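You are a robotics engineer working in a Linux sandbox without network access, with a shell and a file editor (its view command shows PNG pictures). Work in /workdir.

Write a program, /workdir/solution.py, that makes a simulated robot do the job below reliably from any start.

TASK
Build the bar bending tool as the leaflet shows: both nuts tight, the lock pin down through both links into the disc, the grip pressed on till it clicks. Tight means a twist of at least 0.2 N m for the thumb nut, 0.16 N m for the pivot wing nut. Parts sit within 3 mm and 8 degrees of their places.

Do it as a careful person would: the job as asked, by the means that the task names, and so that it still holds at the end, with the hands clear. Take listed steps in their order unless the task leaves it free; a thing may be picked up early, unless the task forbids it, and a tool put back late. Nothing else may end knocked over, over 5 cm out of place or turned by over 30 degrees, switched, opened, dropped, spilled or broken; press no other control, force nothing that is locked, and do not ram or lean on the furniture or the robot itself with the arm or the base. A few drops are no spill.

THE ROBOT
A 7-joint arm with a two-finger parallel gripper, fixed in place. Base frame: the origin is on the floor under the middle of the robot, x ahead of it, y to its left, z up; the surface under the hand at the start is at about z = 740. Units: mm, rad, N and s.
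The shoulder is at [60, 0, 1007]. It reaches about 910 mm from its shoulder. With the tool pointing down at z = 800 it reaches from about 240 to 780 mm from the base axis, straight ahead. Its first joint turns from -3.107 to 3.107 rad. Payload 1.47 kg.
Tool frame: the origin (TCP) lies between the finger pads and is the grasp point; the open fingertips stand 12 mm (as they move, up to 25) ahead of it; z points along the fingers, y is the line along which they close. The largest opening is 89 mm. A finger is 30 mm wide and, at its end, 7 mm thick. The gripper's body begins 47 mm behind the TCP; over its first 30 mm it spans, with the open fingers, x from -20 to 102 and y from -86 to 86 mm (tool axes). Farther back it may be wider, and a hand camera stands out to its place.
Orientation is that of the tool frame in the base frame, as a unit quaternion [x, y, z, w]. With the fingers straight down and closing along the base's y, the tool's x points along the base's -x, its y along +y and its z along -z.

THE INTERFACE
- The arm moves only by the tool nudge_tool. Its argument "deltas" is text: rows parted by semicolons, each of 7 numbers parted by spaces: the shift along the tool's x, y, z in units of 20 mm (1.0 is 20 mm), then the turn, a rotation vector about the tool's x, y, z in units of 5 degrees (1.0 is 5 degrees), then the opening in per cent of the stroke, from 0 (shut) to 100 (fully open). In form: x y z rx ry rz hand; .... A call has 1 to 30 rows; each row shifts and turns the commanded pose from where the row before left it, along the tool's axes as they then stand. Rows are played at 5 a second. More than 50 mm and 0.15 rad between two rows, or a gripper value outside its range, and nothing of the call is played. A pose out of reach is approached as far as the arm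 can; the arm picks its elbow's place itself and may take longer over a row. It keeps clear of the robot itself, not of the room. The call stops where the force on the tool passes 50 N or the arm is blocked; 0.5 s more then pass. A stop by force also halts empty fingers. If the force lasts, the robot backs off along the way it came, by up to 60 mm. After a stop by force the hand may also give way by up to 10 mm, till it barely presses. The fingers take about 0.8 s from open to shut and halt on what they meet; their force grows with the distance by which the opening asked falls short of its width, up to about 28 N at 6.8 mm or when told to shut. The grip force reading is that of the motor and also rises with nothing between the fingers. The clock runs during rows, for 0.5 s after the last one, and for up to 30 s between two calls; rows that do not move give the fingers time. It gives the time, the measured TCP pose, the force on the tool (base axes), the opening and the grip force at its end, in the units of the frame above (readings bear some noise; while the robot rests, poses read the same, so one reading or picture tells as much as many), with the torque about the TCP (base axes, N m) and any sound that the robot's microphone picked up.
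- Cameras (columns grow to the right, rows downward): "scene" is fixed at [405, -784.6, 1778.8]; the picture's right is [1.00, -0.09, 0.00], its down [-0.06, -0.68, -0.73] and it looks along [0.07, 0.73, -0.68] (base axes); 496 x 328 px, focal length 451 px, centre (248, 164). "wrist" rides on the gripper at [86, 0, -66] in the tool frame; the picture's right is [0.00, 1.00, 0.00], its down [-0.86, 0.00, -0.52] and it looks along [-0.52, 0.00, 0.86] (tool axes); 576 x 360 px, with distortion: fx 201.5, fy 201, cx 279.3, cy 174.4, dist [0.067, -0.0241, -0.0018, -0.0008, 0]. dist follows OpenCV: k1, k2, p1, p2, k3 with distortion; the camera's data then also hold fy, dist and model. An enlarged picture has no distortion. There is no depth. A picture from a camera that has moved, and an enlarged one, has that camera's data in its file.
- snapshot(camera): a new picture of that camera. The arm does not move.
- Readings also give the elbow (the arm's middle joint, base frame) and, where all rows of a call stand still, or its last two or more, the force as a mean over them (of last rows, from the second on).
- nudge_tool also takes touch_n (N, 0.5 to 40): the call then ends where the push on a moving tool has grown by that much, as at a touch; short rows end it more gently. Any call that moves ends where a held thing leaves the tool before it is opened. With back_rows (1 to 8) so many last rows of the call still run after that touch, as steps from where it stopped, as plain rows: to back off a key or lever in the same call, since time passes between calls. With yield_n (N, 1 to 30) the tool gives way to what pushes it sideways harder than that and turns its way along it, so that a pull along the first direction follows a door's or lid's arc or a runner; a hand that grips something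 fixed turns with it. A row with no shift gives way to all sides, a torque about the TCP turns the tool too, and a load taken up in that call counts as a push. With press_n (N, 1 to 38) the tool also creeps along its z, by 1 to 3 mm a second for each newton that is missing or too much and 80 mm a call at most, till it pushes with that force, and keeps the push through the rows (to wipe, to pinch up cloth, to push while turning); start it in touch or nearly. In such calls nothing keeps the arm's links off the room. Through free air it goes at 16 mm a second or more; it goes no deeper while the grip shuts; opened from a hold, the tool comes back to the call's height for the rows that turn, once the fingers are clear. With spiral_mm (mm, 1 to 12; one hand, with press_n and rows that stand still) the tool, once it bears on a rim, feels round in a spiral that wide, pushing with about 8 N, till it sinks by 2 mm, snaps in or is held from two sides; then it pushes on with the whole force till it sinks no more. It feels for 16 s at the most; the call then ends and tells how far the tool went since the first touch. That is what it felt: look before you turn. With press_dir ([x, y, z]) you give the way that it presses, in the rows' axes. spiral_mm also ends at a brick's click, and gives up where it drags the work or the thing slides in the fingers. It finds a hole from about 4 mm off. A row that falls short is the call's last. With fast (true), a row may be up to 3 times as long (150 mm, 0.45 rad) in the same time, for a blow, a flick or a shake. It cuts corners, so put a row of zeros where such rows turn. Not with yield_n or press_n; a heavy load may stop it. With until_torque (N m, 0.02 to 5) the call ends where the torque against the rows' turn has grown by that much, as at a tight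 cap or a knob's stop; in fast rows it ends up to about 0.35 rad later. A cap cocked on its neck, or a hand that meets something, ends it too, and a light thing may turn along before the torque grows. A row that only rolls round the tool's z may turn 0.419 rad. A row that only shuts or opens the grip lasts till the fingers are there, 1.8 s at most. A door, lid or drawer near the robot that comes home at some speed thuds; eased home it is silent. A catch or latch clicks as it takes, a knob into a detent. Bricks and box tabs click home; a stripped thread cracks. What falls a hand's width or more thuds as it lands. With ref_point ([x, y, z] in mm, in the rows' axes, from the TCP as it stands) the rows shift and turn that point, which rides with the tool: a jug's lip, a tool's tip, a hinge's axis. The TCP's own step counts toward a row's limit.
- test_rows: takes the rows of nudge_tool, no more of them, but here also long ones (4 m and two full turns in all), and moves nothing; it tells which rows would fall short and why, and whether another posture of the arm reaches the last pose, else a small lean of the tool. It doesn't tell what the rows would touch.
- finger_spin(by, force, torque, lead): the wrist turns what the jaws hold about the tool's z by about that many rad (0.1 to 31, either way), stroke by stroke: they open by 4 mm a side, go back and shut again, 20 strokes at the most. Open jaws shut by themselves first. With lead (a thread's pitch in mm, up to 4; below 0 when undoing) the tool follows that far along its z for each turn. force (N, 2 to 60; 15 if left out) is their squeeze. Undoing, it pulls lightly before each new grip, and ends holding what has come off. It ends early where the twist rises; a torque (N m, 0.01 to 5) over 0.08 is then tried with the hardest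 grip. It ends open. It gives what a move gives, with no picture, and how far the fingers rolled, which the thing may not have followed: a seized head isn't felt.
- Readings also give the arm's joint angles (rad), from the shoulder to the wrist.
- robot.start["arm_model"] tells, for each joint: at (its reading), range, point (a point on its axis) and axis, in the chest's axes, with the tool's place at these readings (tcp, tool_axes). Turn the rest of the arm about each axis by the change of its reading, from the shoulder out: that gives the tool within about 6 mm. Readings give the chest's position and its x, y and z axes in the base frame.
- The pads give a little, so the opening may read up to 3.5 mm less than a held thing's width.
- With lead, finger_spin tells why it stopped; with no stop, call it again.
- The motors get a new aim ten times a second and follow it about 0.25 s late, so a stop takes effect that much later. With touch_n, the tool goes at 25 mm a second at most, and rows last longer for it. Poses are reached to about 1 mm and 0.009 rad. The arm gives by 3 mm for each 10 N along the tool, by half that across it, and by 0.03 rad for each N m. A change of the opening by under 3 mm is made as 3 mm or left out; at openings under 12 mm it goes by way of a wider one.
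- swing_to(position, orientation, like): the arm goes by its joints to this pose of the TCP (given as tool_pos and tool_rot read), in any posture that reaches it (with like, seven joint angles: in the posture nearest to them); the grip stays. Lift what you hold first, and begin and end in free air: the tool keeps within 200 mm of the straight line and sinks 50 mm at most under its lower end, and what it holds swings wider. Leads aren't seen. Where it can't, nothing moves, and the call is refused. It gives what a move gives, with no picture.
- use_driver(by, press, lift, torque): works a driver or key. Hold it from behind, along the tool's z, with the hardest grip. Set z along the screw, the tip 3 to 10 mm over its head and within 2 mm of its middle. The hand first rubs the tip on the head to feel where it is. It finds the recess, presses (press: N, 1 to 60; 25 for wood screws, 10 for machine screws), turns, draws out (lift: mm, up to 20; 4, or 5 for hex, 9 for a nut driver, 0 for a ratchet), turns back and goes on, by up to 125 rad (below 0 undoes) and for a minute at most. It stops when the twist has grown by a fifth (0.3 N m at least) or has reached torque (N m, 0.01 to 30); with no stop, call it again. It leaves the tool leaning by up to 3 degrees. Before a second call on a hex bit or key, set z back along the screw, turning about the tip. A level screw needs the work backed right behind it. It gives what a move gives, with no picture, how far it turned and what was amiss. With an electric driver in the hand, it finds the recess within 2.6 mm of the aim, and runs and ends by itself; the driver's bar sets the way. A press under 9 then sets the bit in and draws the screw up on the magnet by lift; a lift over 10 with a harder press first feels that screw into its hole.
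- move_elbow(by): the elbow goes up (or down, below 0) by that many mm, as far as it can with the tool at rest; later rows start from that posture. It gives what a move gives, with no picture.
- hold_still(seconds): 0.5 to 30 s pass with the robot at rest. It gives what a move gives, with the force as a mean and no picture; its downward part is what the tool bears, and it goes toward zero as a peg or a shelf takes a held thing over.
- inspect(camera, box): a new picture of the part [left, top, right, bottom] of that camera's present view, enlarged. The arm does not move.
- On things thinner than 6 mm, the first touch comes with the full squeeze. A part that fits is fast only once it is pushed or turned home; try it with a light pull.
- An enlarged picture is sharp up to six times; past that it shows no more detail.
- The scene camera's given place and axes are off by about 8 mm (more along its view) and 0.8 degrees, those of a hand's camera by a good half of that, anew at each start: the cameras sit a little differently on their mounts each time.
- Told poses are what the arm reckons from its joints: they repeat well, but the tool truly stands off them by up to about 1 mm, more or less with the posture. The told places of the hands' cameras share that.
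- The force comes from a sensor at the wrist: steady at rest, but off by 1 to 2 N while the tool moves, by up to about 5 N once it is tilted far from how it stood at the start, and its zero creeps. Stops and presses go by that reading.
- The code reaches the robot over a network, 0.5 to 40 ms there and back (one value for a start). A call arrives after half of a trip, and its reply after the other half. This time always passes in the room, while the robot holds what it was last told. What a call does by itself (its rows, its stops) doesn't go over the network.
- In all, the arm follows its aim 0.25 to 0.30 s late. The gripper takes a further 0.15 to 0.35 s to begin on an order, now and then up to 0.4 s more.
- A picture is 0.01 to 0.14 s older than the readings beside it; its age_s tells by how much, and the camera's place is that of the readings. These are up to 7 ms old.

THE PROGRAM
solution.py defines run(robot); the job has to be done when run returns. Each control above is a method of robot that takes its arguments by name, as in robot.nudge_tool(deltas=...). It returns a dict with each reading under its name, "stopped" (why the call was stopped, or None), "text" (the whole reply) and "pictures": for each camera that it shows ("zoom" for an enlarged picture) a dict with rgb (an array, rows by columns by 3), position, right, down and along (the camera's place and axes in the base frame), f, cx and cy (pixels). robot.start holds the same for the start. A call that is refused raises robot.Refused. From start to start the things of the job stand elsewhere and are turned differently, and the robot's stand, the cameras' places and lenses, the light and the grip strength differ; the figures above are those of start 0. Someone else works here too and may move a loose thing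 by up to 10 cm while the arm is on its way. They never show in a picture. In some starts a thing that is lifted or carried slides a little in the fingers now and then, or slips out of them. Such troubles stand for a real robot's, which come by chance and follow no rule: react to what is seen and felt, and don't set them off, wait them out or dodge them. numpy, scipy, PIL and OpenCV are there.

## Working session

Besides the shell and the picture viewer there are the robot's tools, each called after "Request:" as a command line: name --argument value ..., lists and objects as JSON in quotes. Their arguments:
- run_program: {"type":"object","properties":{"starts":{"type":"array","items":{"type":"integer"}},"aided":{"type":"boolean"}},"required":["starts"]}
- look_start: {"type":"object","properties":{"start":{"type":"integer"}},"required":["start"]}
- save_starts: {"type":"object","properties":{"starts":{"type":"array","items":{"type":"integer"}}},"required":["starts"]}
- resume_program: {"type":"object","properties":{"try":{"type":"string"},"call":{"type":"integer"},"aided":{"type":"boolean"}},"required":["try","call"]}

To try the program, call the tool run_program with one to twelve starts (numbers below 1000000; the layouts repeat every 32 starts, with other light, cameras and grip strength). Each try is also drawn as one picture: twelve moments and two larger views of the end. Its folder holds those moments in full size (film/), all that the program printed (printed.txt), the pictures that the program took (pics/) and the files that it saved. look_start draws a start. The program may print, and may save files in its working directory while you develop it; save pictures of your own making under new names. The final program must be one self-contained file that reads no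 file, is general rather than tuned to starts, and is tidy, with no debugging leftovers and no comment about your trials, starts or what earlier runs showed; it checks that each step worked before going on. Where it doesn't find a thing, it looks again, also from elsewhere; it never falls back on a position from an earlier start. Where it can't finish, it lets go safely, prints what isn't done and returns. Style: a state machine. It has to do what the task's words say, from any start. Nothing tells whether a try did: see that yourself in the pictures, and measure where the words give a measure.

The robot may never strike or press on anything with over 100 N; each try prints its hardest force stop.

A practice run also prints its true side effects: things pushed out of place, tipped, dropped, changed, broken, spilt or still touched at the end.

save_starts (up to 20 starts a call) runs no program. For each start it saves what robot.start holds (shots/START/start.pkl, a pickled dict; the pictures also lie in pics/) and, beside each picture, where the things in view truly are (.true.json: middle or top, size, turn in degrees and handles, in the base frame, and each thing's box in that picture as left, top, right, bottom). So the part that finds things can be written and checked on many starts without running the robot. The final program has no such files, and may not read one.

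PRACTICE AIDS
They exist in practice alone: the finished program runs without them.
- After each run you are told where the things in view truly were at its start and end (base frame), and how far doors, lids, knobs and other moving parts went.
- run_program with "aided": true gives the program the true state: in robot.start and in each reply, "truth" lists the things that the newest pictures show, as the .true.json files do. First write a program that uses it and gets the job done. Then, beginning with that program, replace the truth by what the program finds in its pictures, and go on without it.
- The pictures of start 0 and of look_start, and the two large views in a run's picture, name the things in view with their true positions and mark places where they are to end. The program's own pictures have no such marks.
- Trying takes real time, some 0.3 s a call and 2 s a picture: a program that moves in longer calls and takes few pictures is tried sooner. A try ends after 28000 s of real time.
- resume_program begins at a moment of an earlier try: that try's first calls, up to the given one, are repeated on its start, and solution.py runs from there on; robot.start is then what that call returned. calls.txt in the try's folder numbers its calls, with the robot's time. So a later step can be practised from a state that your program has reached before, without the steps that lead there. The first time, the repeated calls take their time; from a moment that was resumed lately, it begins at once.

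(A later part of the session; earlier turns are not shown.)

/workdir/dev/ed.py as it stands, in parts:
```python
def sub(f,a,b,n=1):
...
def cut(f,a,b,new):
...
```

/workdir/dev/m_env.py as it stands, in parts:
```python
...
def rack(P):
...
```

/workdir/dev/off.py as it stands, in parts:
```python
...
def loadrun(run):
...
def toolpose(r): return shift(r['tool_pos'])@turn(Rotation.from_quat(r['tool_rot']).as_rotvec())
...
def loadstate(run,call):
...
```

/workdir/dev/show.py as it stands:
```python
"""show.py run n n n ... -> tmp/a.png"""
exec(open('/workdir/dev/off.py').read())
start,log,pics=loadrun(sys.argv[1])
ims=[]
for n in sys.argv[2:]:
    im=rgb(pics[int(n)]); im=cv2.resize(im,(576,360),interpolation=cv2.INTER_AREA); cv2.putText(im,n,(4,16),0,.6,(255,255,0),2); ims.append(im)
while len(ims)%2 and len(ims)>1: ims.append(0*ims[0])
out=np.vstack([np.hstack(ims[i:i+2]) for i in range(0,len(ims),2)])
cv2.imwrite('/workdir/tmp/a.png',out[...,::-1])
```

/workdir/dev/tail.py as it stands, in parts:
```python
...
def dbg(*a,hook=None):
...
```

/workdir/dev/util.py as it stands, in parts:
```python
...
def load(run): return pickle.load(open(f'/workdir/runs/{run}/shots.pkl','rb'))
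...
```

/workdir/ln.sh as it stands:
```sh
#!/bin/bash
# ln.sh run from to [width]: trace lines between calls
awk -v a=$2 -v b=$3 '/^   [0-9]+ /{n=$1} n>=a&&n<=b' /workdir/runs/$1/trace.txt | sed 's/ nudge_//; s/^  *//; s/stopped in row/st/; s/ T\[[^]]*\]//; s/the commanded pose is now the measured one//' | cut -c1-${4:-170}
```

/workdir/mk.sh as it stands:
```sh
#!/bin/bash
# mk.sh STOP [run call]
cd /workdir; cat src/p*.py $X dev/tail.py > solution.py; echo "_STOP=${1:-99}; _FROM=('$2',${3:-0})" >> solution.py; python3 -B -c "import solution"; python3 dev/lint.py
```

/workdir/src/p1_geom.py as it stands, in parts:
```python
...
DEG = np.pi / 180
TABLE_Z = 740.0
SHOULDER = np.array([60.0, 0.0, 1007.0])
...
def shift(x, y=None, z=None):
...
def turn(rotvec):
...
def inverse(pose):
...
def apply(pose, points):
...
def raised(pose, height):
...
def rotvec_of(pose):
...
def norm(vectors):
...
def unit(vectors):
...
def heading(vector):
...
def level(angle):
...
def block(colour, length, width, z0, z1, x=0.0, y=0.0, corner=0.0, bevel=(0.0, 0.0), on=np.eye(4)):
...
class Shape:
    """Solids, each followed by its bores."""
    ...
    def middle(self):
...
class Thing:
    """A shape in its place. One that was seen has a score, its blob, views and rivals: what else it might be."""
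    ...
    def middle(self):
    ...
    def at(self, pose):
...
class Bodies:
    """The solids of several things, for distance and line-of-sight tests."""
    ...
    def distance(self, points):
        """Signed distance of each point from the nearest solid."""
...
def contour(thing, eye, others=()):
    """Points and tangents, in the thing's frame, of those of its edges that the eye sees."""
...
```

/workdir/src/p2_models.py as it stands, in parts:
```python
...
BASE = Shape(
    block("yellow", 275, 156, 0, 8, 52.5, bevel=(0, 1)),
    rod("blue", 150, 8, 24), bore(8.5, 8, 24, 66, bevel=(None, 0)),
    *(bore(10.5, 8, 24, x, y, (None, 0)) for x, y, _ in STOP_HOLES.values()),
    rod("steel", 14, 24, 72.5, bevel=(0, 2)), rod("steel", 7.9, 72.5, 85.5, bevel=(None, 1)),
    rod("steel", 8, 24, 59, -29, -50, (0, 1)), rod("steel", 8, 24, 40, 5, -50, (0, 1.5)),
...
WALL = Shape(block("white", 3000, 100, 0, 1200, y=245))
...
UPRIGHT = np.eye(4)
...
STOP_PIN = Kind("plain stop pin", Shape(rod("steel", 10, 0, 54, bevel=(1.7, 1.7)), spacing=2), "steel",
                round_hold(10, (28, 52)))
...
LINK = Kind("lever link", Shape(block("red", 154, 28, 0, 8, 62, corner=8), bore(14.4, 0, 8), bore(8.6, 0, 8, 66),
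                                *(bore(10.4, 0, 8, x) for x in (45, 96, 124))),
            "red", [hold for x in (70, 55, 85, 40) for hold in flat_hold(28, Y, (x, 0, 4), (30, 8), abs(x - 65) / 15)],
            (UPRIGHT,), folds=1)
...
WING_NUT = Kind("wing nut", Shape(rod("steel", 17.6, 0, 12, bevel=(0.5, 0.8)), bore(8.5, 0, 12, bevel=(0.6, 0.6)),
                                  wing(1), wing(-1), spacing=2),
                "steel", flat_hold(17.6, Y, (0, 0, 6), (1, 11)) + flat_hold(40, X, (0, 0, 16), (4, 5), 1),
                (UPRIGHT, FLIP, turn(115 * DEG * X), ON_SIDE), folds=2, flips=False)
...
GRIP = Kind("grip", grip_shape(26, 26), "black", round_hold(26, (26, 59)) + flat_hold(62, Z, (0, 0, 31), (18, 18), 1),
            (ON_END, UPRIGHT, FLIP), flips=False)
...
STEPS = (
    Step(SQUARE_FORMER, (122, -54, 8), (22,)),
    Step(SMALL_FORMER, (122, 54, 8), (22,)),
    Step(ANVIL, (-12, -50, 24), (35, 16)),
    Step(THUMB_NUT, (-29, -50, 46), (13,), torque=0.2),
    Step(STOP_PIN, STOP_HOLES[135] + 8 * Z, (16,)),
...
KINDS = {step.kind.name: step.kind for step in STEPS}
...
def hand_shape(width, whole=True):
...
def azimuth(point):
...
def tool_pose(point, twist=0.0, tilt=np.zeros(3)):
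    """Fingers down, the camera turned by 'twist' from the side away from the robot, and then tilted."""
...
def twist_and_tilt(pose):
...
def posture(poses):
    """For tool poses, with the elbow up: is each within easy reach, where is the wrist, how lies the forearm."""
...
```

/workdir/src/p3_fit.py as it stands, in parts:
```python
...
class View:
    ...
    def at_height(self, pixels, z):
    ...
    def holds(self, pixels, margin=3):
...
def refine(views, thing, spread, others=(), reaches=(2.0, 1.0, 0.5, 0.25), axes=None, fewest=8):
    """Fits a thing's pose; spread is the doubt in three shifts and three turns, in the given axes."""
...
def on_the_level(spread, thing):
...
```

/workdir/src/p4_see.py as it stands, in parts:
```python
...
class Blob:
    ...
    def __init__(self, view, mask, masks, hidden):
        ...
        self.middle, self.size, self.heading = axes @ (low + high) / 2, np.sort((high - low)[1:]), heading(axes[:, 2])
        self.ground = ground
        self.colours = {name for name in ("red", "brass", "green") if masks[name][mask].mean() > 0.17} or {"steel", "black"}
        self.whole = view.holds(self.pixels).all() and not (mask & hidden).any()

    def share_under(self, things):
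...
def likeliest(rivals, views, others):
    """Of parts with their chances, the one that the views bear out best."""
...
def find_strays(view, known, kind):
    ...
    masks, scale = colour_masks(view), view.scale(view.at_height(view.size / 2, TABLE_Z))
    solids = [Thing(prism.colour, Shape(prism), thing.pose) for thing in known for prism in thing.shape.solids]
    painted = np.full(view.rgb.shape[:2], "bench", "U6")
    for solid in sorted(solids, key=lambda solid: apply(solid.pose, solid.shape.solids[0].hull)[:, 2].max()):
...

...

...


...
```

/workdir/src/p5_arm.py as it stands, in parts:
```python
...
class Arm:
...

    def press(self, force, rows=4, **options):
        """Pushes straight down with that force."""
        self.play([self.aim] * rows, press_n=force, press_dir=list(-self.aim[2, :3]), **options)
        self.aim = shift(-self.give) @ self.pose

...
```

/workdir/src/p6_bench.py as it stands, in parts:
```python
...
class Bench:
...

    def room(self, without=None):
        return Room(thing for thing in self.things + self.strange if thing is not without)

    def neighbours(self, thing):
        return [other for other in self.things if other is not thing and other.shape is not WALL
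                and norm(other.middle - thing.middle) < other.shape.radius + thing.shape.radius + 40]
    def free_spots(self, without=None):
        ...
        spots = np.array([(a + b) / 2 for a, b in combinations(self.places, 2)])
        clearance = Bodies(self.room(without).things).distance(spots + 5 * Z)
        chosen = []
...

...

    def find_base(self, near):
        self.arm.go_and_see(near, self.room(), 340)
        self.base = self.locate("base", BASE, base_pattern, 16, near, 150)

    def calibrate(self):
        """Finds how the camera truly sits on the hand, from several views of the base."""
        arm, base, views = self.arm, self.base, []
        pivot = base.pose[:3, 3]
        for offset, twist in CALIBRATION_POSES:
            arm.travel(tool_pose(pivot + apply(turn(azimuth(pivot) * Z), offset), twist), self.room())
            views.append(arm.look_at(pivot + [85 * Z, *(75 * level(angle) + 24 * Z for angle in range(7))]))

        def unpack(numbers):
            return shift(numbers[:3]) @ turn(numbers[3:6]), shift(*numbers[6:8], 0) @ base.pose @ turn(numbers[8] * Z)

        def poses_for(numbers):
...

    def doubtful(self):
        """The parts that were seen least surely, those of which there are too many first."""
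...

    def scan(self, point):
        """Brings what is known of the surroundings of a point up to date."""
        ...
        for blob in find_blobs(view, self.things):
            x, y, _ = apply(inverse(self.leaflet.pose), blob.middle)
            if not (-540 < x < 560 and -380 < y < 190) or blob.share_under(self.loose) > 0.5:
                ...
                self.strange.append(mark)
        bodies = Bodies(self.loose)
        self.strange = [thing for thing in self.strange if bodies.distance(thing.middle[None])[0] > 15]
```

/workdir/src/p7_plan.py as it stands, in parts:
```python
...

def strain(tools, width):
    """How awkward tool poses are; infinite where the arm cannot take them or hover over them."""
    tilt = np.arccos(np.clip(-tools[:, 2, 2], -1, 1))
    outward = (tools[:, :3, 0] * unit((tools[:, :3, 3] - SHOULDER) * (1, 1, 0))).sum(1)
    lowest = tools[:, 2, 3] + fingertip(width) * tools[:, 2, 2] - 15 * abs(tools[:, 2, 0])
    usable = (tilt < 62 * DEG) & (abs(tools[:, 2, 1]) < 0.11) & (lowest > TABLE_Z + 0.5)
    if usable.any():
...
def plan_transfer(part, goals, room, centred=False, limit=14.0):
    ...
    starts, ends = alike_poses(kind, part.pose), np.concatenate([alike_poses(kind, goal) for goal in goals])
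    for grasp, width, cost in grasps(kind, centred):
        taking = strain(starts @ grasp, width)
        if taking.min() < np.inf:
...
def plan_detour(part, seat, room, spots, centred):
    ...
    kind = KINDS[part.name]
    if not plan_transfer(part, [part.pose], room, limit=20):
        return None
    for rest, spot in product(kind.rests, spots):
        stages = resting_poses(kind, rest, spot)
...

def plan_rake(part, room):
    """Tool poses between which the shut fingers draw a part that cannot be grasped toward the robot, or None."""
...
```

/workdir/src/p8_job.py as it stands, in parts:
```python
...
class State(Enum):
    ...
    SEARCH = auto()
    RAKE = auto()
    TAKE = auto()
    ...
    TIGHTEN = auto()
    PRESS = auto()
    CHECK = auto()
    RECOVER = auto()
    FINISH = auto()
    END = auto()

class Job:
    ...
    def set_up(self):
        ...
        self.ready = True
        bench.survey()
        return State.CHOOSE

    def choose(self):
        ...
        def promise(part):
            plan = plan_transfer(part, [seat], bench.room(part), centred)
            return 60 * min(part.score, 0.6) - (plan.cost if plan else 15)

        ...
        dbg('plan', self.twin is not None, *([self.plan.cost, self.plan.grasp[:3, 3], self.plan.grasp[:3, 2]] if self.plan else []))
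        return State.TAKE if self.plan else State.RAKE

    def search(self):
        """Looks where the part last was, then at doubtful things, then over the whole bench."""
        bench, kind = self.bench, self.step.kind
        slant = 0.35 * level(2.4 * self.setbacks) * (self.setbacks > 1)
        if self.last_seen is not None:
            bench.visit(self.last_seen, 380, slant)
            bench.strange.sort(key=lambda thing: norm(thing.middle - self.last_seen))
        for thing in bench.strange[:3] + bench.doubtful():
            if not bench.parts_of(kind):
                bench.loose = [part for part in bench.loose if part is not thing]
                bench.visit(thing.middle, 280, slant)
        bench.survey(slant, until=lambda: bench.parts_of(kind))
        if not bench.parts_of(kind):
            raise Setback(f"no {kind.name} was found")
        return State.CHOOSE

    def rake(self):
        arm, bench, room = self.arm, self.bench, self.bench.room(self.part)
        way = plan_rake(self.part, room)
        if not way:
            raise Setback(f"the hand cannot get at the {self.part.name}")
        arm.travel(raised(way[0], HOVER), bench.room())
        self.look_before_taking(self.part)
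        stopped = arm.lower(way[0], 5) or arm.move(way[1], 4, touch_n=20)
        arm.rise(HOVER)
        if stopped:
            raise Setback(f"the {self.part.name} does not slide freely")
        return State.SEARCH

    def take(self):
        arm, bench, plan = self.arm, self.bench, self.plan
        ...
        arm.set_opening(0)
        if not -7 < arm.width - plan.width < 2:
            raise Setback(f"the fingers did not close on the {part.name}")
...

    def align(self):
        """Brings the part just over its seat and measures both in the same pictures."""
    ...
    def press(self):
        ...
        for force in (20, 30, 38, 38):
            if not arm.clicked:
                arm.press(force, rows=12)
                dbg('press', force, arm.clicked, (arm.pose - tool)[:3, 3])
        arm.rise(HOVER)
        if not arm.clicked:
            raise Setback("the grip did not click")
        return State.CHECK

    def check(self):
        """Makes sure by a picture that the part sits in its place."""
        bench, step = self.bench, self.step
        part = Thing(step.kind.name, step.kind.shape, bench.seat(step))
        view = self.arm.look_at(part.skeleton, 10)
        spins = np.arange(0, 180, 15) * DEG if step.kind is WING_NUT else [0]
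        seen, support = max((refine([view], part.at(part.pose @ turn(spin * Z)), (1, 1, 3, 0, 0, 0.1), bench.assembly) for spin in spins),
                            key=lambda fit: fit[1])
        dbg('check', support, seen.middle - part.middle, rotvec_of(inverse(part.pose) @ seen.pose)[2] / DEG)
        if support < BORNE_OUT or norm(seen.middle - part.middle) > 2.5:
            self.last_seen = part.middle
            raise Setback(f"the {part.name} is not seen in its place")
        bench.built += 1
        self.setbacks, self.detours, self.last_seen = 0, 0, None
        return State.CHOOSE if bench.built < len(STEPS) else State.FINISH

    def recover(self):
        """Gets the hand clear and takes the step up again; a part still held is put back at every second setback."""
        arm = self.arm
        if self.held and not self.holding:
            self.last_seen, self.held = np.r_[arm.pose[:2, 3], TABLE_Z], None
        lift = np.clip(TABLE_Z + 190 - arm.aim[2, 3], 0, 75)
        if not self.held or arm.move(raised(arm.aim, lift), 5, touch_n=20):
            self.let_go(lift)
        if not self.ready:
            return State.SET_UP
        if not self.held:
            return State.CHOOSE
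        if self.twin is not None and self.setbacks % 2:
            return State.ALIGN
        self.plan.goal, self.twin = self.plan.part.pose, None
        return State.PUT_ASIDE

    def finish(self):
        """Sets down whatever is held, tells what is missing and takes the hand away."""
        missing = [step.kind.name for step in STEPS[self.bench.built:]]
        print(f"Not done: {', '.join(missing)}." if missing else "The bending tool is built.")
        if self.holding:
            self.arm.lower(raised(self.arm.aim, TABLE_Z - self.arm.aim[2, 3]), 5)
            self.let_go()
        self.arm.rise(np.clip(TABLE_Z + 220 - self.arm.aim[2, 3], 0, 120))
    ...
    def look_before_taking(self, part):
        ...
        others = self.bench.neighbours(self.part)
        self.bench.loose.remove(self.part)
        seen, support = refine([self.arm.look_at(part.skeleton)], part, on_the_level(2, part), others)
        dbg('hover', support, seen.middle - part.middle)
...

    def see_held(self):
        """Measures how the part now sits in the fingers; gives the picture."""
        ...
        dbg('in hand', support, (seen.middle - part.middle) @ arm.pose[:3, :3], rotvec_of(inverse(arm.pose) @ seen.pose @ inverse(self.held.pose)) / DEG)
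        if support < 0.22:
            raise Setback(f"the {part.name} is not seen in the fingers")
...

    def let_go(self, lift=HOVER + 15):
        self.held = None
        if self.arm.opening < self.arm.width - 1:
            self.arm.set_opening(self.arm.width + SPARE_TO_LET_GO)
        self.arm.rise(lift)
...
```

View /workdir/tmp/a.png

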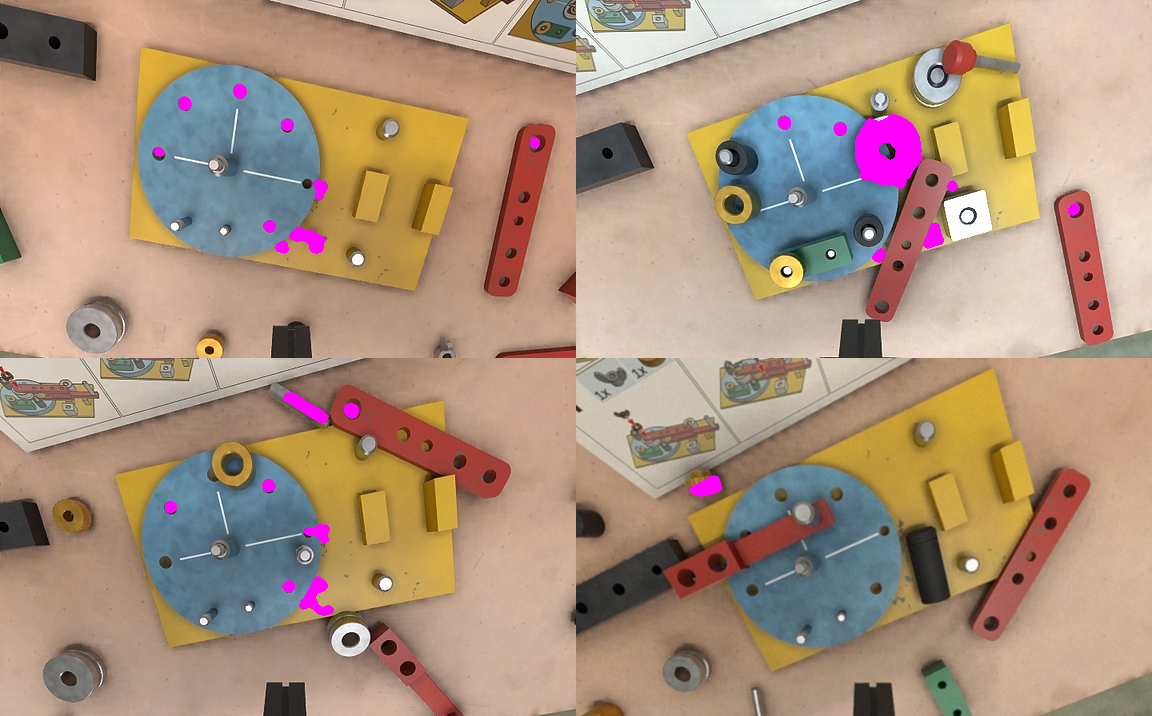

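```bash
cd /workdir && cp -r src tmp/src_022 && cat > tmp/e.py <<'E'
exec(open('/workdir/dev/ed.py').read())
sub('p4_see.py','''    solids = [Thing(prism.colour, Shape(prism), thing.pose) for thing in known for prism in thing.shape.solids]
''','''    prisms = [(replace(prism, colour=prism.colour or "steel"), thing.pose) for thing in known for prism in thing.shape.prisms]
    solids = [Thing(prism.colour, Shape(prism), pose) for prism, pose in prisms]
''')
sub('p2_models.py','for x in (70, 55, 85, 40) for','for x in (70, 55, 85, 40, 105, 20) for')

# ---- planning
sub('p7_plan.py','def strain(tools, width):','def strain(tools, width, skew=0.0):')
sub('p7_plan.py','''cannot take them or hover over them."""''','''cannot take them or hover over them.

    The jaws stay level, but for 'skew' rad."""''')
sub('p7_plan.py','''- 15 * abs(tools[:, 2, 0])
    usable = (tilt < 62 * DEG) & (abs(tools[:, 2, 1]) < 0.11) &''','''- abs(tools[:, 2, :2]) @ (15, width / 2 + 12)
    usable = (tilt < 62 * DEG) & (abs(tools[:, 2, 1]) < 0.11 + skew) &''')
sub('p7_plan.py','''    for grasp, width, cost in grasps(kind, centred):
        taking = strain(starts @ grasp, width)''','''    skew = np.arccos(min(abs(part.pose[2, :3]).max(), 1))
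    for grasp, width, cost in grasps(kind, centred):
        taking = strain(starts @ grasp, width, skew)''')
sub('p7_plan.py','''    if not plan_transfer(part, [part.pose], room, limit=20):
        return None
''','''    if not plan_transfer(part, [pose for rest in kind.rests for pose in resting_poses(kind, rest, spots[0])[::3]], room, limit=16):
        return None
''')
cut('p7_plan.py','def plan_rake(',None,'''def plan_drag(part, room):
    """Tool poses between which the shut fingers, pressed on a part that cannot be grasped, draw it clear; or None."""
    hand, itself, options = Thing("hand", hand_shape(0), UPRIGHT), Room([part]), []
    spot, lifted = apply(part.pose, KINDS[part.name].holds[0].points.mean(0)), part.at(raised(part.pose, 3))
    for lean, twist in product((0, 0.3, 0.55, 0.8, 1.0), (0, np.pi / 2, -np.pi / 2)):
        start = tool_pose(spot, twist, lean * np.cross(level(azimuth(spot)), Z))
        points = hand.at(start).skeleton
        start = shift(spot - points[points[:, 2] < points[:, 2].min() + 1].mean(0)) @ start
        while itself.gap(hand.at(start)) < 0:
            start = raised(start, 1)
        if not posture(np.array([start, raised(start, HOVER)]))[0].all():
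            continue
        tightest = min(room.gap(lifted), 3) - 1
        for angle in np.arange(0, 360, 30) * DEG:
            pulls = [shift(length * level(azimuth(spot) + angle)) for length in range(0, 81, 8)]
            free = list(takewhile(lambda pull: room.gap(lifted.at(pull @ lifted.pose), 3) > tightest
                                  and room.hand_gap(pull @ start, 0, 3) > 2, pulls))
            if len(free) > 2:
                end = lifted.at(free[-1] @ lifted.pose)
                worth = room.gap(end) - max(abs(norm((end.middle - SHOULDER)[:2]) - 500), 150) / 2 - 5 * (lean + abs(twist))
                options.append((worth + len(free), start, free[-1] @ start))
    return max(options, key=lambda option: option[0])[1:] if options else None


''')

# ---- bench
cut('p6_bench.py','    def find_base(','    def calibrate(','''    def find_base(self, near):
        self.arm.go_and_see(near, self.room(), 340)
        self.base = self.locate("base", BASE, base_pattern, 16, near, 150)

    def look_over_base(self):
        """Measures the base and its lever anew, wherever they have got to."""
        self.arm.go_and_see(self.base.middle, self.room(), 260)
        view = self.arm.look_at(self.base.skeleton, 15)
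        if not self.refit([view], self.base.middle):
            self.find_base(self.base.pose[:3, 3])
            view = self.arm.look_at(self.base.skeleton, 15)
            self.base = refine([view], self.base, on_the_level(5, self.base), self.assembly[1:], (4, 2, 1, 0.5))[0]
            self.refit([view], self.base.middle)

''')
cut('p6_bench.py','    def doubtful(','    def scan(','''    def surplus(self, kind):
        """How many more such parts are known than the remaining steps need."""
        return len(self.parts_of(kind)) - sum(step.kind.name == kind.name for step in STEPS[self.built:])

    def doubtful(self):
        """The parts that were seen least surely, those of which there are too many first."""
        ranked = sorted(self.loose, key=lambda part: part.score - (self.surplus(part) > 0))
        return [part for part in ranked[:4] if part.score < 0.6 or self.surplus(part) > 0]

    def survey(self, slant=np.zeros(3)):
        """Goes over the whole bench top; yields after each look."""
        for x, y in SURVEY_SPOTS:
            yield self.visit(apply(self.leaflet.pose, (x, y, 0)), 340, slant)
        for thing in self.strange[:8]:
            if thing in self.strange:
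                yield self.visit(thing.middle, 300, slant)

    def search_near(self, kind, point, slant):
        """Looks for a part round a point; yields after each look."""
        yield self.visit(point, 380, slant)
        yield self.hunt(kind, point, slant)
        if Bodies([self.base]).distance(point[None])[0] < 120:
            yield self.hunt(kind, self.base.middle, slant)
        self.strange.sort(key=lambda thing: norm(thing.middle - point))
        for thing in self.strange[:3] + self.doubtful():
            self.loose = [part for part in self.loose if part is not thing]
            yield self.visit(thing.middle, 280, slant)
            yield self.hunt(kind, thing.middle, slant)

    def visit(self, point, distance, slant=np.zeros(3)):
        if self.arm.go_and_see(point, self.room(), distance, slant):
            self.scan(point)

    def hunt(self, kind, point, slant):
        """Looks round a point for a part that has fallen on or against something."""
        if not self.arm.go_and_see(point, self.room(), 280, slant):
            return
        doubtful, view, finds = self.doubtful(), self.arm.look_at(point, 140), []
        known = [thing for thing in self.things if thing not in doubtful]
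        for blob in [blob for blob in find_strays(view, known, kind) if self.within_bounds(blob.middle)][:5]:
            close_view = self.arm.look_at(view.at_height(blob.pixels, TABLE_Z + 30), 15 + max(kind.shape.radius - blob.size[1] / 2, 0) * 2)
            finds.append(make_out(blob, [close_view], kind, self.neighbours(blob.mark, doubtful)))
        for part in sorted(finds, key=lambda part: -part.score)[:2]:
            if part.score > BORNE_OUT and self.surplus(kind) < 0:
                self.examine(part)

    def look_from_aside(self, part, side):
        """Brings the camera to that side of the part, or to the nearest from which little of it is hidden."""
        def share_in_sight(slant):
            eye = part.middle + 250 * unit(Z + slant)
            return min(len(contour(part, eye, self.neighbours(part))[0]) / len(contour(part, eye)[0]), 0.8)

        slants = sorted((0.6 * level(heading(side) + angle) for angle in (0, 1, -1, 2, -2)), key=share_in_sight, reverse=True)
        any(self.arm.go_and_see(part.middle, self.room(), 250, slant) for slant in slants)

    def examine(self, part):
        """Takes a second look at a part, from another side; gives what it proves to be, or None."""
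        first, kind = part.views[0], KINDS[part.name]
        side = level(heading(part.pose[:, 2]) if abs(part.pose[2, 2]) < 0.5 else azimuth(part.middle))
        self.look_from_aside(part, -side * np.sign(side @ (first.eye - part.middle)))
        self.loose = [other for other in self.loose if other is not part]
        clashing = [other for other in self.loose if Room([other]).gap(part) < -3]
        views, others = [first, self.arm.look_at(part.skeleton, 15)], self.neighbours(part, clashing)
        seen = replace(likeliest(part.rivals, views, others), blob=part.blob)
        seen.score = min(seen.score, 1.2 * refine(views[1:], seen, on_the_level(0.5, seen), others, (0.6, 0.35))[1])
        if part.blob and (seen.score < 0.52 or len(part.rivals) == 1):
            seen = make_out(part.blob, views, kind, others)
        dbg('second', seen.score)
        if seen.score < max([BORNE_OUT] + [other.score for other in clashing]):
            return None
        self.loose = [other for other in self.loose if other not in clashing] + [seen]
        return seen

    def within_bounds(self, point):
        x, y, _ = apply(inverse(self.leaflet.pose), point)
        return -620 < x < 640 and -420 < y < 200

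''')
cut('p6_bench.py','''            x, y, _ = apply(inverse(self.leaflet.pose), blob.middle)''',None,'''            if not self.within_bounds(blob.middle) or blob.share_under(self.loose) > 0.5:
                continue
            part = blob.whole and identify(blob, self.arm.look_at(blob.ground, 22), kinds, self.neighbours(blob.mark))
            if part and part.score > 0.36:
                self.loose.append(part)
                self.places.append(np.r_[part.middle[:2], TABLE_Z])
            else:
                self.strange.append(blob.mark)
        room = Room(self.loose + self.assembly)
        self.strange = [thing for thing in self.strange if room.gap(thing) > -5]

''')
sub('p6_bench.py','''    def room(self, without=None):
        return Room(thing for thing in self.things + self.strange if thing is not without)

    def neighbours(self, thing):
        return [other for other in self.things if other is not thing and other.shape is not WALL''','''    def room(self, without=None):
        return Room(thing for thing in self.things if thing is not without)

    def neighbours(self, thing, without=()):
        return [other for other in self.things if other not in (thing, *without) and other.shape is not WALL''')
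sub('p6_bench.py','Bodies(self.room(without).things).distance(spots + 5 * Z)','Bodies(self.room(without).things + self.strange).distance(spots + 5 * Z)')
sub('p4_see.py','''        self.ground = ground
''','''        self.ground = ground
        self.mark = Thing("unknown thing", Shape(block("black", *self.size[::-1], 0, 30)),
                          shift(*self.middle[:2], TABLE_Z) @ turn(self.heading * Z))
''')
sub('p6_bench.py','''        room = Room(self.loose + self.assembly)
        self.strange = [thing for thing in self.strange if room.gap(thing) > -5]''','''        bodies = Bodies(self.loose)
        self.strange = [thing for thing in self.strange if bodies.distance(thing.middle[None])[0] > 15]''')

# ---- job
sub('p8_job.py','    RAKE = auto()','    DRAG = auto()')
sub('p8_job.py','    PRESS = auto()\n','    PRESS = auto()\n    STRAIGHTEN = auto()\n')
sub('p8_job.py','    RECOVER = auto()\n','    RECOVER = auto()\n    REVIEW = auto()\n')
sub('p8_job.py','''        bench.survey()
''','''        list(bench.survey())
''')
sub('p8_job.py','return State.TAKE if self.plan else State.RAKE','return State.TAKE if self.plan else State.DRAG')
sub('p8_job.py','''            return 60 * min(part.score, 0.6) - (plan.cost if plan else 15)''','''            in_the_way = Room([bench.base]).gap(part) < 3
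            return 60 * min(part.score, 0.6) - (plan.cost if plan else 15) + 30 * in_the_way * (self.setbacks < 3)''')
cut('p8_job.py','    def search(','    def take(','''    def search(self):
        """Looks where the part last was, then at doubtful things, then over the whole bench."""
        bench, kind = self.bench, self.step.kind
        slant = 0.35 * level(2.4 * self.setbacks) * (self.setbacks > 1)
        for _ in bench.search_near(kind, bench.rack.middle if self.last_seen is None else self.last_seen, slant):
            if bench.surplus(kind) >= 0:
                break
        if not bench.parts_of(kind):
            bench.find_fixtures(bench.base.pose[:3, 3], 100 * slant)
            if not any(bench.parts_of(kind) for _ in bench.survey(slant)):
                raise Setback(f"no {kind.name} was found")
        return State.CHOOSE

    def drag(self):
        """Draws a part to where it can be grasped."""
        arm, bench = self.arm, self.bench
        way = plan_drag(self.part, bench.room(self.part))
        if not way:
            raise Setback(f"the hand cannot get at the {self.part.name}")
        arm.travel(raised(way[0], HOVER), bench.room())
        self.look_before_taking(self.part)
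        arm.lower(raised(way[0], -4), 4)
        pull = (way[1] - way[0])[:3, 3]
        arm.press(9, rows=int(norm(pull) / 4), way=pull)
        self.last_seen = self.part.middle + pull
        arm.rise(HOVER)
        return State.SEARCH

''')
sub('p5_arm.py','''    def press(self, force, rows=4, **options):
        """Pushes straight down with that force."""
        self.play([self.aim] * rows, press_n''','''    def press(self, force, rows=4, way=np.zeros(3), **options):
        """Pushes straight down with that force, at rest or going along a level way."""
        self.play([shift(way * (k + 1) / rows) @ self.aim for k in range(rows)], press_n''')
cut('p8_job.py','        if not -7 < arm.width - plan.width','    def align(','''        if not 0.8 * plan.width - 2.5 < arm.width < plan.width + 2:
            raise Setback(f"the fingers did not close on the {part.name}")
        self.held = part.at(inverse(arm.pose) @ part.pose)
        if self.step.torque and norm((part.pose - bench.seat(self.step))[:2, 3]) < 2:
            self.twin = turn(heading((inverse(bench.seat(self.step)) @ part.pose)[:, 0]) * Z)
            return State.THREAD
        arm.rise(HOVER)
        self.see_held()
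        return State.PUT_ASIDE if self.twin is None else State.ALIGN

    def put_aside(self):
        arm, goal = self.arm, self.plan.goal
        arm.travel(raised(goal @ inverse(self.held.pose), HOVER), self.bench.room(), self.held)
        self.see_held(0)
        arm.lower(raised(goal @ inverse(self.held.pose), -2), 4)
        self.last_seen = self.held.at(goal).middle
        self.let_go()
        return State.REVIEW if self.setbacks else State.SEARCH

''')
sub('p8_job.py','def see_held(self):','def see_held(self, least=0.22):')
sub('p8_job.py','if support < 0.22:','if support < least:')
sub('p8_job.py','''        if not arm.clicked:
            raise Setback("the grip did not click")
        return State.CHECK
''','''        if not arm.clicked:
            raise Setback("the grip did not click")
        return State.STRAIGHTEN

    def straighten(self):
        """Shuts the fingers on the grip where it belongs, which takes up the handle's play."""
        arm, room = self.arm, self.bench.room()
        grip = Thing(GRIP.name, GRIP.shape, self.bench.seat(self.step))
        self.plan = plan_transfer(grip, [grip.pose], room)
        arm.opening = self.plan.width + 3 * SPARE_TO_TAKE
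        arm.travel(raised(self.plan.part.pose @ self.plan.grasp, HOVER + 10), Room([*room.things, grip]))
        if not arm.lower(self.plan.part.pose @ self.plan.grasp, 5):
            arm.set_opening(self.plan.width - 5)
        self.let_go()
        return State.CHECK
''')
cut('p8_job.py','    def check(','    def finish(','''    def check(self):
        """Makes sure by a picture that the part sits in its place."""
        bench, step = self.bench, self.step
        part = Thing(step.kind.name, step.kind.shape, bench.seat(step))
        self.last_seen = part.middle
        view = self.arm.look_at(part.skeleton, 10)
        seen = self.find_on_seat(view, [0])
        if not seen or norm(seen.middle - part.middle) > 2.5:
            raise Setback(f"the {part.name} is not seen in its place")
        bench.built += 1
        if step.on_lever:
            bench.refit([view, self.arm.look_at(part.middle, 90)], part.middle)
        self.setbacks, self.detours, self.last_seen = 0, 0, None
        return State.CHOOSE if bench.built < len(STEPS) else State.FINISH

    def recover(self):
        """Gets the hand clear and takes the step up again; a part still held is put aside at every second setback."""
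        arm, bench = self.arm, self.bench
        if self.held and not self.holding:
            self.last_seen, self.held = np.r_[arm.pose[:2, 3], TABLE_Z], None
        lift = np.clip(TABLE_Z + 190 - arm.aim[2, 3], 0, 75)
        if not self.held or arm.move(raised(arm.aim, lift), 5, touch_n=20):
            self.let_go(lift)
        if not self.ready:
            return State.SET_UP
        if not self.held:
            return State.REVIEW
        if self.twin is not None and self.setbacks % 2:
            return State.ALIGN
        self.plan.goal, self.twin = plan_set_down(self.held, arm.width, bench.room(), bench.free_spots()), None
        return State.PUT_ASIDE

    def review(self):
        """Looks the work over after a setback: the base or lever may have moved, or the part be on its pin after all."""
        bench, step = self.bench, self.step
        bench.look_over_base()
        part = Thing(step.kind.name, step.kind.shape, bench.seat(step))
        seen = None
        if self.last_seen is not None and norm((self.last_seen - part.middle)[:2]) < 60:
            bench.look_from_aside(part, level(2.4 * self.setbacks))
            view = self.arm.look_at(np.r_[part.skeleton, part.skeleton + step.entries[0] * Z], 10)
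            seen = self.find_on_seat(view, np.arange(0, step.entries[0], 3))
        if not seen:
            return State.SEARCH if bench.surplus(step.kind) < 0 else State.CHOOSE
        if step.kind is GRIP:
            return State.STRAIGHTEN if self.arm.clicked else State.PRESS
        if not step.torque and norm(seen.middle - part.middle) < 2.5:
            return State.CHECK
        self.plan = plan_transfer(seen, [part.pose], bench.room(), step.torque > 0)
        if not self.plan:
            raise Setback(f"the hand cannot get at the {part.name}")
        self.part, self.twin = seen, inverse(part.pose) @ self.plan.goal
        return State.TAKE

''')
sub('p8_job.py','''        self.bench.loose.remove(self.part)
''','''        self.bench.loose = [other for other in self.bench.loose if other is not self.part]
''')
sub('p8_job.py','''    def let_go(self, lift=HOVER + 15):
        self.held = None
        if self.arm.opening < self.arm.width - 1:
            self.arm.set_opening(self.arm.width + SPARE_TO_LET_GO)''','''    def find_on_seat(self, view, heights):
        """The step's part, if the view shows it at about one of these heights over its seat."""
        kind, seat = self.step.kind, self.bench.seat(self.step)
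        spins = np.arange(0, 180, 15) * DEG if kind is WING_NUT else [0]
        starts = [Thing(kind.name, kind.shape, raised(seat, height) @ turn(spin * Z)) for height, spin in product(heights, spins)]
        seen, support = max((refine([view], start, (1, 1, 3, 0, 0, 0.1), self.bench.assembly, fewest=30) for start in starts),
                            key=lambda fit: fit[1])
        dbg('check', support, seen.middle - starts[0].middle, rotvec_of(inverse(seat) @ seen.pose)[2] / DEG)
        return seen if support > BORNE_OUT else None

    def let_go(self, lift=HOVER + 15):
        self.held = None
        if self.arm.width > 3 and self.arm.opening < self.plan.width:
            self.arm.set_opening(max(self.arm.width, self.plan.width) + SPARE_TO_LET_GO)''')
sub('p7_plan.py','def plan_drag(','''def plan_set_down(held, width, room, spots):
    """The pose in which a part is most easily put down, held as it is."""
    kind = KINDS[held.name]
    goals = np.concatenate([alike_poses(kind, pose) for rest, spot in product(kind.rests, spots[:2])
                            for pose in resting_poses(kind, rest, spot)])
    tools = goals @ inverse(held.pose)
    best = roomiest(tools, strain(raised(tools, 10), width, 0.1), room, width + SPARE_TO_LET_GO, np.inf)[1]
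    if best is None:
        raise Setback(f"there is no place to put the {held.name} down")
    return goals[best]


def plan_drag(''')
E
python3 tmp/e.py && cat > dev/x4.py <<'E'

# drag test: draw in the parts that cannot be planned directly, the farthest first
def _ch(self):
    b=self.bench
    for part in sorted(b.loose,key=lambda p:-norm((p.middle-SHOULDER)[:2]))[:4]:
        if part.name==STOP_PIN.name: continue
        self.part=part
        try:
            self.drag(); b.visit(self.last_seen,300)
            dbg('DRAGGED',part.name,part.middle,self.last_seen,[p.middle for p in b.parts_of(part)])
        except Setback as e: dbg('!!',e)
    raise KeyboardInterrupt
Job.choose=_ch
E
X=dev/x4.py ./mk.sh
```

```text
(no output)
```

Request:
run_program --starts '[6,12]' --aided true

```text
start 6: the program ran to its end; ended at 122 s after 95 calls; force stops 0; side effects: none; picture: runs/023_start6/film.png
truly, at the start (base frame, mm): bender base middle [631.0, 202.0, 783.0], turned -49.0 degrees; anvil block middle [353.0, 258.0, 751.0], turned -64.0 degrees; plain stop pin middle [354.0, 544.0, 771.0], turned -45.0 degrees; plain stop pin middle [382.0, 516.0, 771.0], turned -45.0 degrees; stop roller middle [417.0, 290.0, 753.0], turned 88.0 degrees; stop roller middle [317.0, 338.0, 753.0], turned 119.0 degrees; lever link middle [791.0, -48.0, 744.0], turned 132.0 degrees; lever link middle [900.0, 135.0, 744.0], turned 89.0 degrees; large former middle [382.0, 173.0, 752.0], turned 61.0 degrees; shouldered pin middle [422.0, 608.0, 760.0], turned -159.0 degrees; shouldered pin middle [303.0, 388.0, 760.0], turned -114.0 degrees; shouldered pin middle [225.0, 462.0, 760.0], turned 63.0 degrees; pressure roller middle [467.0, 645.0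, 752.0], turned -78.0 degrees; lever handle middle [629.0, -32.0, 771.0], turned -173.0 degrees; thrust washer middle [478.0, 542.0, 744.0], turned -62.0 degrees; lock pin middle [438.0, 107.0, 747.0], turned -13.0 degrees
truly, at the end (base frame, mm): bender base middle [631.0, 202.0, 783.0], turned -49.0 degrees; plain stop pin middle [382.0, 516.0, 771.0], turned -45.0 degrees; stop roller middle [417.0, 290.0, 753.0], turned 88.0 degrees; lever link middle [791.0, -48.0, 744.0], turned 132.0 degrees; lever link middle [900.0, 135.0, 744.0], turned 89.0 degrees; shouldered pin middle [422.0, 608.0, 760.0], turned -159.0 degrees; pressure roller middle [389.0, 650.0, 752.0], turned -78.0 degrees; lever handle middle [629.0, -32.0, 771.0], turned -173.0 degrees; thrust washer middle [478.0, 542.0, 744.0], turned -62.0 degrees; lock pin middle [438.0, 107.0, 747.0], turned -13.0 degrees; small former middle [426.0, 363.0, 752.0], turned -74.0 degrees; thumb nut middle [375.0, 402.0, 748.0], turned 142.0 degrees; pivot wing nut middle [715.0, -84.0, 751.0], turned -34.0 degrees; rubber grip middle [548.0, 53.0, 754.0], turned -3.0 degrees

start 12: the program ran to its end; ended at 146 s after 94 calls; force stops 0; side effects: none; picture: runs/023_start12/film.png
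truly, at the start (base frame, mm): bender base middle [622.0, -115.0, 783.0], turned -90.0 degrees; anvil block middle [867.0, 177.0, 751.0], turned 92.0 degrees; plain stop pin middle [688.0, 324.0, 771.0], turned -94.0 degrees; plain stop pin middle [686.0, 284.0, 771.0], turned -94.0 degrees; stop roller middle [414.0, -37.0, 753.0], turned 43.0 degrees; stop roller middle [435.0, 253.0, 753.0], turned -103.0 degrees; lever link middle [721.0, -473.0, 744.0], turned 52.0 degrees; lever link middle [606.0, -488.0, 744.0], turned 96.0 degrees; large former middle [535.0, 118.0, 752.0], turned -112.0 degrees; shouldered pin middle [572.0, 338.0, 760.0], turned -173.0 degrees; shouldered pin middle [563.0, 255.0, 760.0], turned -100.0 degrees; shouldered pin middle [448.0, 23.0, 760.0], turned -109.0 degrees; pressure roller middle [754.0, 336.0, 752.0], turned -121.0 degrees; lever handle middle [463.0, -211.0, 771.0], turned -147.0 degrees; thrust washer middle [498.0, 294.0, 744.0], turned 25.0 degrees; lock pin middle [452.0, 153.0, 747.0], turned 93.0 degrees
truly, at the end (base frame, mm): bender base middle [622.0, -115.0, 783.0], turned -90.0 degrees; anvil block middle [796.0, 201.0, 751.0], turned 93.0 degrees; plain stop pin middle [688.0, 324.0, 771.0], turned -94.0 degrees; plain stop pin middle [686.0, 284.0, 771.0], turned -94.0 degrees; stop roller middle [414.0, -37.0, 753.0], turned 43.0 degrees; lever link middle [721.0, -473.0, 744.0], turned 52.0 degrees; lever link middle [606.0, -488.0, 744.0], turned 96.0 degrees; shouldered pin middle [572.0, 338.0, 760.0], turned -173.0 degrees; shouldered pin middle [563.0, 255.0, 760.0], turned -100.0 degrees; pressure roller middle [750.0, 256.0, 752.0], turned -121.0 degrees; lever handle middle [463.0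, -211.0, 771.0], turned -147.0 degrees; lock pin middle [452.0, 153.0, 747.0], turned 93.0 degrees; small former middle [485.0, -69.0, 752.0], turned 130.0 degrees; square former middle [619.0, 343.0, 752.0], turned 2.0 degrees; pivot wing nut middle [617.0, -372.0, 751.0], turned 142.0 degrees; rubber grip middle [510.0, -388.0, 754.0], turned 99.0 degrees
```

```bash
cd /workdir; for s in 6 12; do grep -h 'DRAGGED\|^!!\|press_n\|Error' runs/023_start$s/trace.txt | sed 's/ T\[[^]]*\]//' | cut -c1-170; done; cat > tmp/q.py <<'E'
exec(open('/workdir/dev/off.py').read())
job=loadstate('023_start6',9999); b=job.bench
part=max(b.loose,key=lambda p:norm((p.middle-SHOULDER)[:2])); room=b.room(part)
print(part.middle, apply(inverse(b.leaflet.pose),part.middle), heading(b.leaflet.pose[:,0])/DEG, room.gap(part))
hand=Thing('hand',hand_shape(0),UPRIGHT)
spot=part.middle
for lean,twist in product((0.3,0.55,0.8,1.0),(0,np.pi/2,-np.pi/2)):
    start=tool_pose(spot,twist,lean*np.cross(level(azimuth(spot)),Z)); pts=hand.at(start).skeleton
    start=shift(spot+4*Z-pts[pts[:,2]<pts[:,2].min()+1].mean(0))@start
    _,w,f=posture(start)
    print(lean,round(twist,1),posture(np.array([start,raised(start,HOVER)]))[0],round(room.hand_gap(start,0),1),round(room.tall.distance(w-np.outer((0,80,160,240),f)).min()),round(norm(w-SHOULDER)))
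E
python3 tmp/q.py
```

```text
!! the hand cannot get at the lever link
   88 t107.1 nudge_ n19 {press_n: 9} p[387.8,651.8,787.4] F[0.9,1.1,9.8] w0.0/17.9 j7 -1.279 
DRAGGED pressure roller [465.55 645.53 751.75] [385.61 648.52 751.75] [array([387.32, 650.73, 751.75])]
!! the hand did not get to its place (out of reach)
!! the square former is not where it was
   78 t106.5 nudge_ n20 {press_n: 9} p[786.6,197.9,784.4] F[2.5,0.6,8.7] w0.0/22.9 j7 -1.297 
DRAGGED anvil block [866.02 176.04 751.  ] [789.8  200.33 751.  ] [array([794.75, 199.82, 751.  ])]
!! the hand did not get to its place (out of reach)
   88 t135.2 nudge_ n19 {press_n: 9} p[756.2,261.8,787.5] F[0.7,4.3,8.8] w0.0/22.5 j7 -0.145 
DRAGGED pressure roller [753.66 334.85 751.75] [747.75 255.06 751.75] [array([748.7 , 255.61, 751.75])]
!! the hand did not get to its place (out of reach)
[898.2  136.12 744.  ] [301.04  25.52   4.  ] -43.61330625243368 25.0
0.3 0 [False False] 19.8 190 710
0.3 1.6 [False False] -12.9 194 703
0.3 -1.6 [False False] 20.7 194 703
0.55 0 [False False] 11.5 209 657
0.55 1.6 [False False] -7.0 212 651
0.55 -1.6 [False False] 18.9 212 651
0.8 0 [False False] 7.0 214 623
0.8 1.6 [False False] -4.9 215 618
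0.8 -1.6 [False False] 19.6 215 618
1.0 0 [False False] 3.5 209 672
1.0 1.6 [False False] -3.6 146 697
1.0 -1.6 [False False] 20.7 146 697
```

```bash
cd /workdir && ./ln.sh 023_start6 86 95 150 | grep -v '^still\|^pin\|^rack'; ./ln.sh 023_start12 79 94 150 | grep -v '^still\|^pin\|^rack\|pic\|^seen'; cat > tmp/q.py <<'E'
exec(open('/workdir/dev/off.py').read())
for run in ('023_start6','023_start12'):
  start,log,pics=loadrun(run)
  for i,(n,k,r) in enumerate(log):
    if i>75 and 'tool_pos' in r and ('reach' in r['text'] or 'press_n' in k):
        p=toolpose(r); tw,ti=twist_and_tilt(p); _,w,f=posture(p)
        print(i+1,np.array(r['joint angles']),r['elbow'],'tw %.2f tilt %.2f span %.0f'%(tw,norm(ti),norm(w-SHOULDER)))
E
python3 tmp/q.py
```

```text
86 pic 56
hover 0.75 [ 0.38 -0.08  0.  ]
87 t102.8 n16 {touch_n: 4} p[465.4,645.7,787.4] F[0.0,0.3,0.6] w0.0/18.7 j7 -1.442 
88 t107.1 n19 {press_n: 9} p[387.8,651.8,787.4] F[0.9,1.1,9.8] w0.0/17.9 j7 -1.279 
89 t108.9 n6  p[386.8,648.5,822.9] F[-0.1,0.2,0.0] w0.0/18.3 j7 -1.295 
90 t112.1 n13  p[355.3,590.2,967.6] F[-0.2,0.5,0.0] w0.0/18.3 j7 0.01 
91 pic 57
92 pic 58
seen [387. 651. 752.] ['pressure roller/1/0 0.78', 'thrust washer/1/0 0.38', 'thumb nut/1/0 0.23', 'pressure roller/0/10 0.20']
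DRAGGED pressure roller [465.55 645.53 751.75] [385.61 648.52 751.75] [array([387.32, 650.73, 751.75])]
93 t118.5 n26  p[793.1,-37.9,826.5] F[-0.2,0.3,-0.2] w0.0/18.1 j7 -0.166 
!! the hand did not get to its place (out of reach)
94 t121.8 n10  p[708.1,-289.5,846.2] F[0.1,0.4,-0.1] w0.0/18.6 j7 -0.117 
95 pic 59
hover 0.04 [-0.54 -0.06  0.  ]
!! the square former is not where it was
real 105.90 cpu 19.46 pics 59
79 t109.0 n6  p[783.2,198.5,819.7] F[-0.9,0.4,-0.9] w0.0/23.1 j7 -1.312 
80 t112.8 n16  p[727.2,184.5,966.7] F[-0.4,0.3,-0.5] w0.0/22.7 j7 -0.038 
DRAGGED anvil block [866.02 176.04 751.  ] [789.8  200.33 751.  ] [array([794.75, 199.82, 751.  ])]
84 t119.9 n22  p[720.3,-468.2,825.9] F[-0.8,-1.2,0.1] w0.0/23.0 j7 -0.178 
!! the hand did not get to its place (out of reach)
85 t127.0 n30  p[762.0,336.8,833.6] F[-0.5,0.5,-0.5] w0.0/22.7 j7 -0.019 
hover 0.80 [-0.12  0.13  0.  ]
87 t130.8 n16 {touch_n: 4} p[758.8,336.7,787.9] F[-0.4,0.5,-0.5] w0.0/22.8 j7 -0.021 
88 t135.2 n19 {press_n: 9} p[756.2,261.8,787.5] F[0.7,4.3,8.8] w0.0/22.5 j7 -0.145 
89 t136.9 n6  p[753.6,257.8,821.8] F[-0.3,0.4,-0.6] w0.0/22.6 j7 -0.14 
90 t138.9 n7  p[685.7,234.0,968.2] F[-0.1,0.4,-0.4] w0.0/23.0 j7 -0.014 
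DRAGGED pressure roller [753.66 334.85 751.75] [747.75 255.06 751.75] [array([748.7 , 255.61, 751.75])]
94 t146.2 n25  p[606.0,-486.0,827.0] F[-0.2,-0.9,0.0] w0.0/22.4 j7 -0.194 
!! the hand did not get to its place (out of reach)
88 [ 0.96  0.92  0.21  1.32 -0.32  0.62 -1.28] [201.9, 223.2, 1144.0] tw 1.47 tilt 0.32 span 581
78 [ 0.2   0.92  0.07  1.46 -0.29  0.21 -1.3 ] [317.9, 55.9, 1143.9] tw 1.52 tilt 0.57 span 559
88 [ 0.36  0.96 -0.02  1.22  0.08  0.65 -0.14] [312.9, 96.0, 1130.8] tw 0.09 tilt 0.31 span 596
```

```bash
cd /workdir && cat > tmp/q.py <<'E'
exec(open('/workdir/dev/off.py').read())
job=loadstate('023_start12',9999); b=job.bench
for part in b.parts_of(LINK):
    way=plan_drag(part,b.room(part)); print(part.middle,raised(way[0],HOVER)[:3,3],twist_and_tilt(way[0]))
start,log,pics=loadrun('023_start12')
print(log[93][1]['deltas'].split(';')[-3:], log[93][2]['text'][:90])
E
python3 tmp/q.py; grep -h "seen.*\['square" runs/023_start6/trace.txt | cut -c1-120; python3 dev/show.py 023_start6 59
```

```text
[ 719.14 -473.06  744.  ] [ 723.6  -466.44  822.1 ] (np.float64(0.0), array([-0.32, -0.45,  0.  ]))
[ 604.38 -488.22  744.  ] [ 608.27 -484.48  821.38] (np.float64(0.0), array([-0.2 , -0.22,  0.  ]))
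[' 0.63957 1.29746 0.51663 -0.10784 0.08017 0.49957 0.00000', ' 0.69173 1.26349 0.53334 -0.10409 0.08498 0.49958 0.00000', ' 0.00000 -0.00000 0.00000 0.00000 0.00000 -0.00000 0.00000'] time_s: 146.2
tool_pos: [606.0, -486.0, 827.0]
tool_rot: [0.925, -0.35, 0.135, 0.058]
cont
  seen [ 708. -289.  757.] ['square former/0/16 0.39', 'grip/-1/-90 0.32', 'grip/1/0 0.31', 'stop roller/0/16 0.29']
```

View /workdir/tmp/a.png

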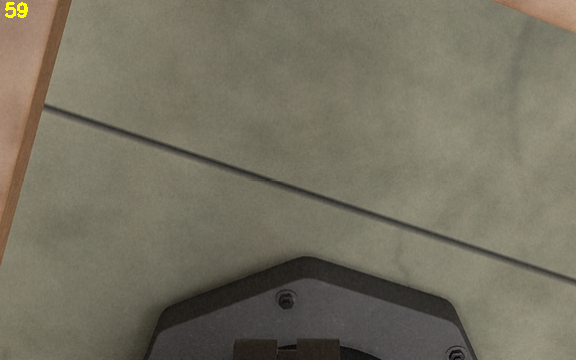

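```bash
cd /workdir && cat > tmp/q.py <<'E'
exec(open('/workdir/dev/off.py').read())
def bend(p):
    _,w,f=posture(p); return np.sqrt(1-(f@p[:3,2])**2),norm(w-SHOULDER)
hand=Thing('hand',hand_shape(0),UPRIGHT)
for r in (830,851,870,890):
  spot=np.array([60+r,0,748.]); out=[]
  for lean in (0.5,0.6,0.65,0.7,0.75,0.8,0.9):
    start=tool_pose(spot,-np.pi/2,lean*np.cross(level(azimuth(spot)),Z)); pts=hand.at(start).skeleton
    start=shift(spot-pts[pts[:,2]<pts[:,2].min()+1].mean(0))@start
    out.append('%.2f:%.2f/%.0f,%.2f'%(lean,*bend(start),bend(raised(start,30))[0]))
  print(r,*out)
rows=[]
for d in sorted(glob.glob('/workdir/runs/02*')):
    start,log=pickle.load(open(d+'/log.pkl','rb'))
    for n,k,r in log:
        if not isinstance(r,str) and 'tool_pos' in r: rows.append((*bend(toolpose(r)),r['joint angles'][5],r['joint angles'][4],r['joint angles'][3]))
rows=np.array(rows); print(rows[np.argsort(rows[:,0])[:60:6]]); print(rows[np.argsort(-rows[:,1])[:12:4]])
E
python3 tmp/q.py
```

```text
830 0.50:0.58/641,0.61 0.60:0.37/624,0.40 0.65:0.27/617,0.30 0.70:0.17/610,0.20 0.75:0.08/604,0.11 0.80:0.51/693,0.02 0.90:0.40/687,0.44
851 0.50:0.69/662,0.73 0.60:0.51/645,0.52 0.65:0.38/638,0.40 0.70:0.27/631,0.30 0.75:0.17/625,0.20 0.80:0.08/620,0.10 0.90:0.40/708,0.01
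870 0.50:0.70/681,0.73 0.60:0.59/664,0.63 0.65:0.54/656,0.58 0.70:0.48/650,0.44 0.75:0.31/644,0.31 0.80:0.19/639,0.21 0.90:0.18/648,0.14
890 0.50:0.70/701,0.73 0.60:0.60/684,0.63 0.65:0.54/676,0.58 0.70:0.48/669,0.52 0.75:0.42/663,0.46 0.80:0.36/658,0.40 0.90:0.23/668,0.27
[[  0.19 559.05   0.21  -0.29   1.46]
 [  0.31 552.86   0.32   0.03   1.5 ]
 [  0.32 161.21   0.4    0.65   3.04]
 [  0.36 206.46   0.38   0.31   2.91]
 [  0.37 462.09   0.38   0.11   1.96]
 [  0.38 426.89   0.4   -0.18   2.11]
 [  0.39 361.8    0.35  -0.92   2.38]
 [  0.4  362.15   0.36  -0.93   2.38]
 [  0.4  511.82   0.43  -0.33   1.72]
 [  0.41 280.49   0.44   0.34   2.65]]
[[  0.89 639.     1.1    0.18   0.75]
 [  0.95 638.1    1.28   0.29   0.76]
 [  0.9  637.54   1.16  -0.39   0.76]]
```

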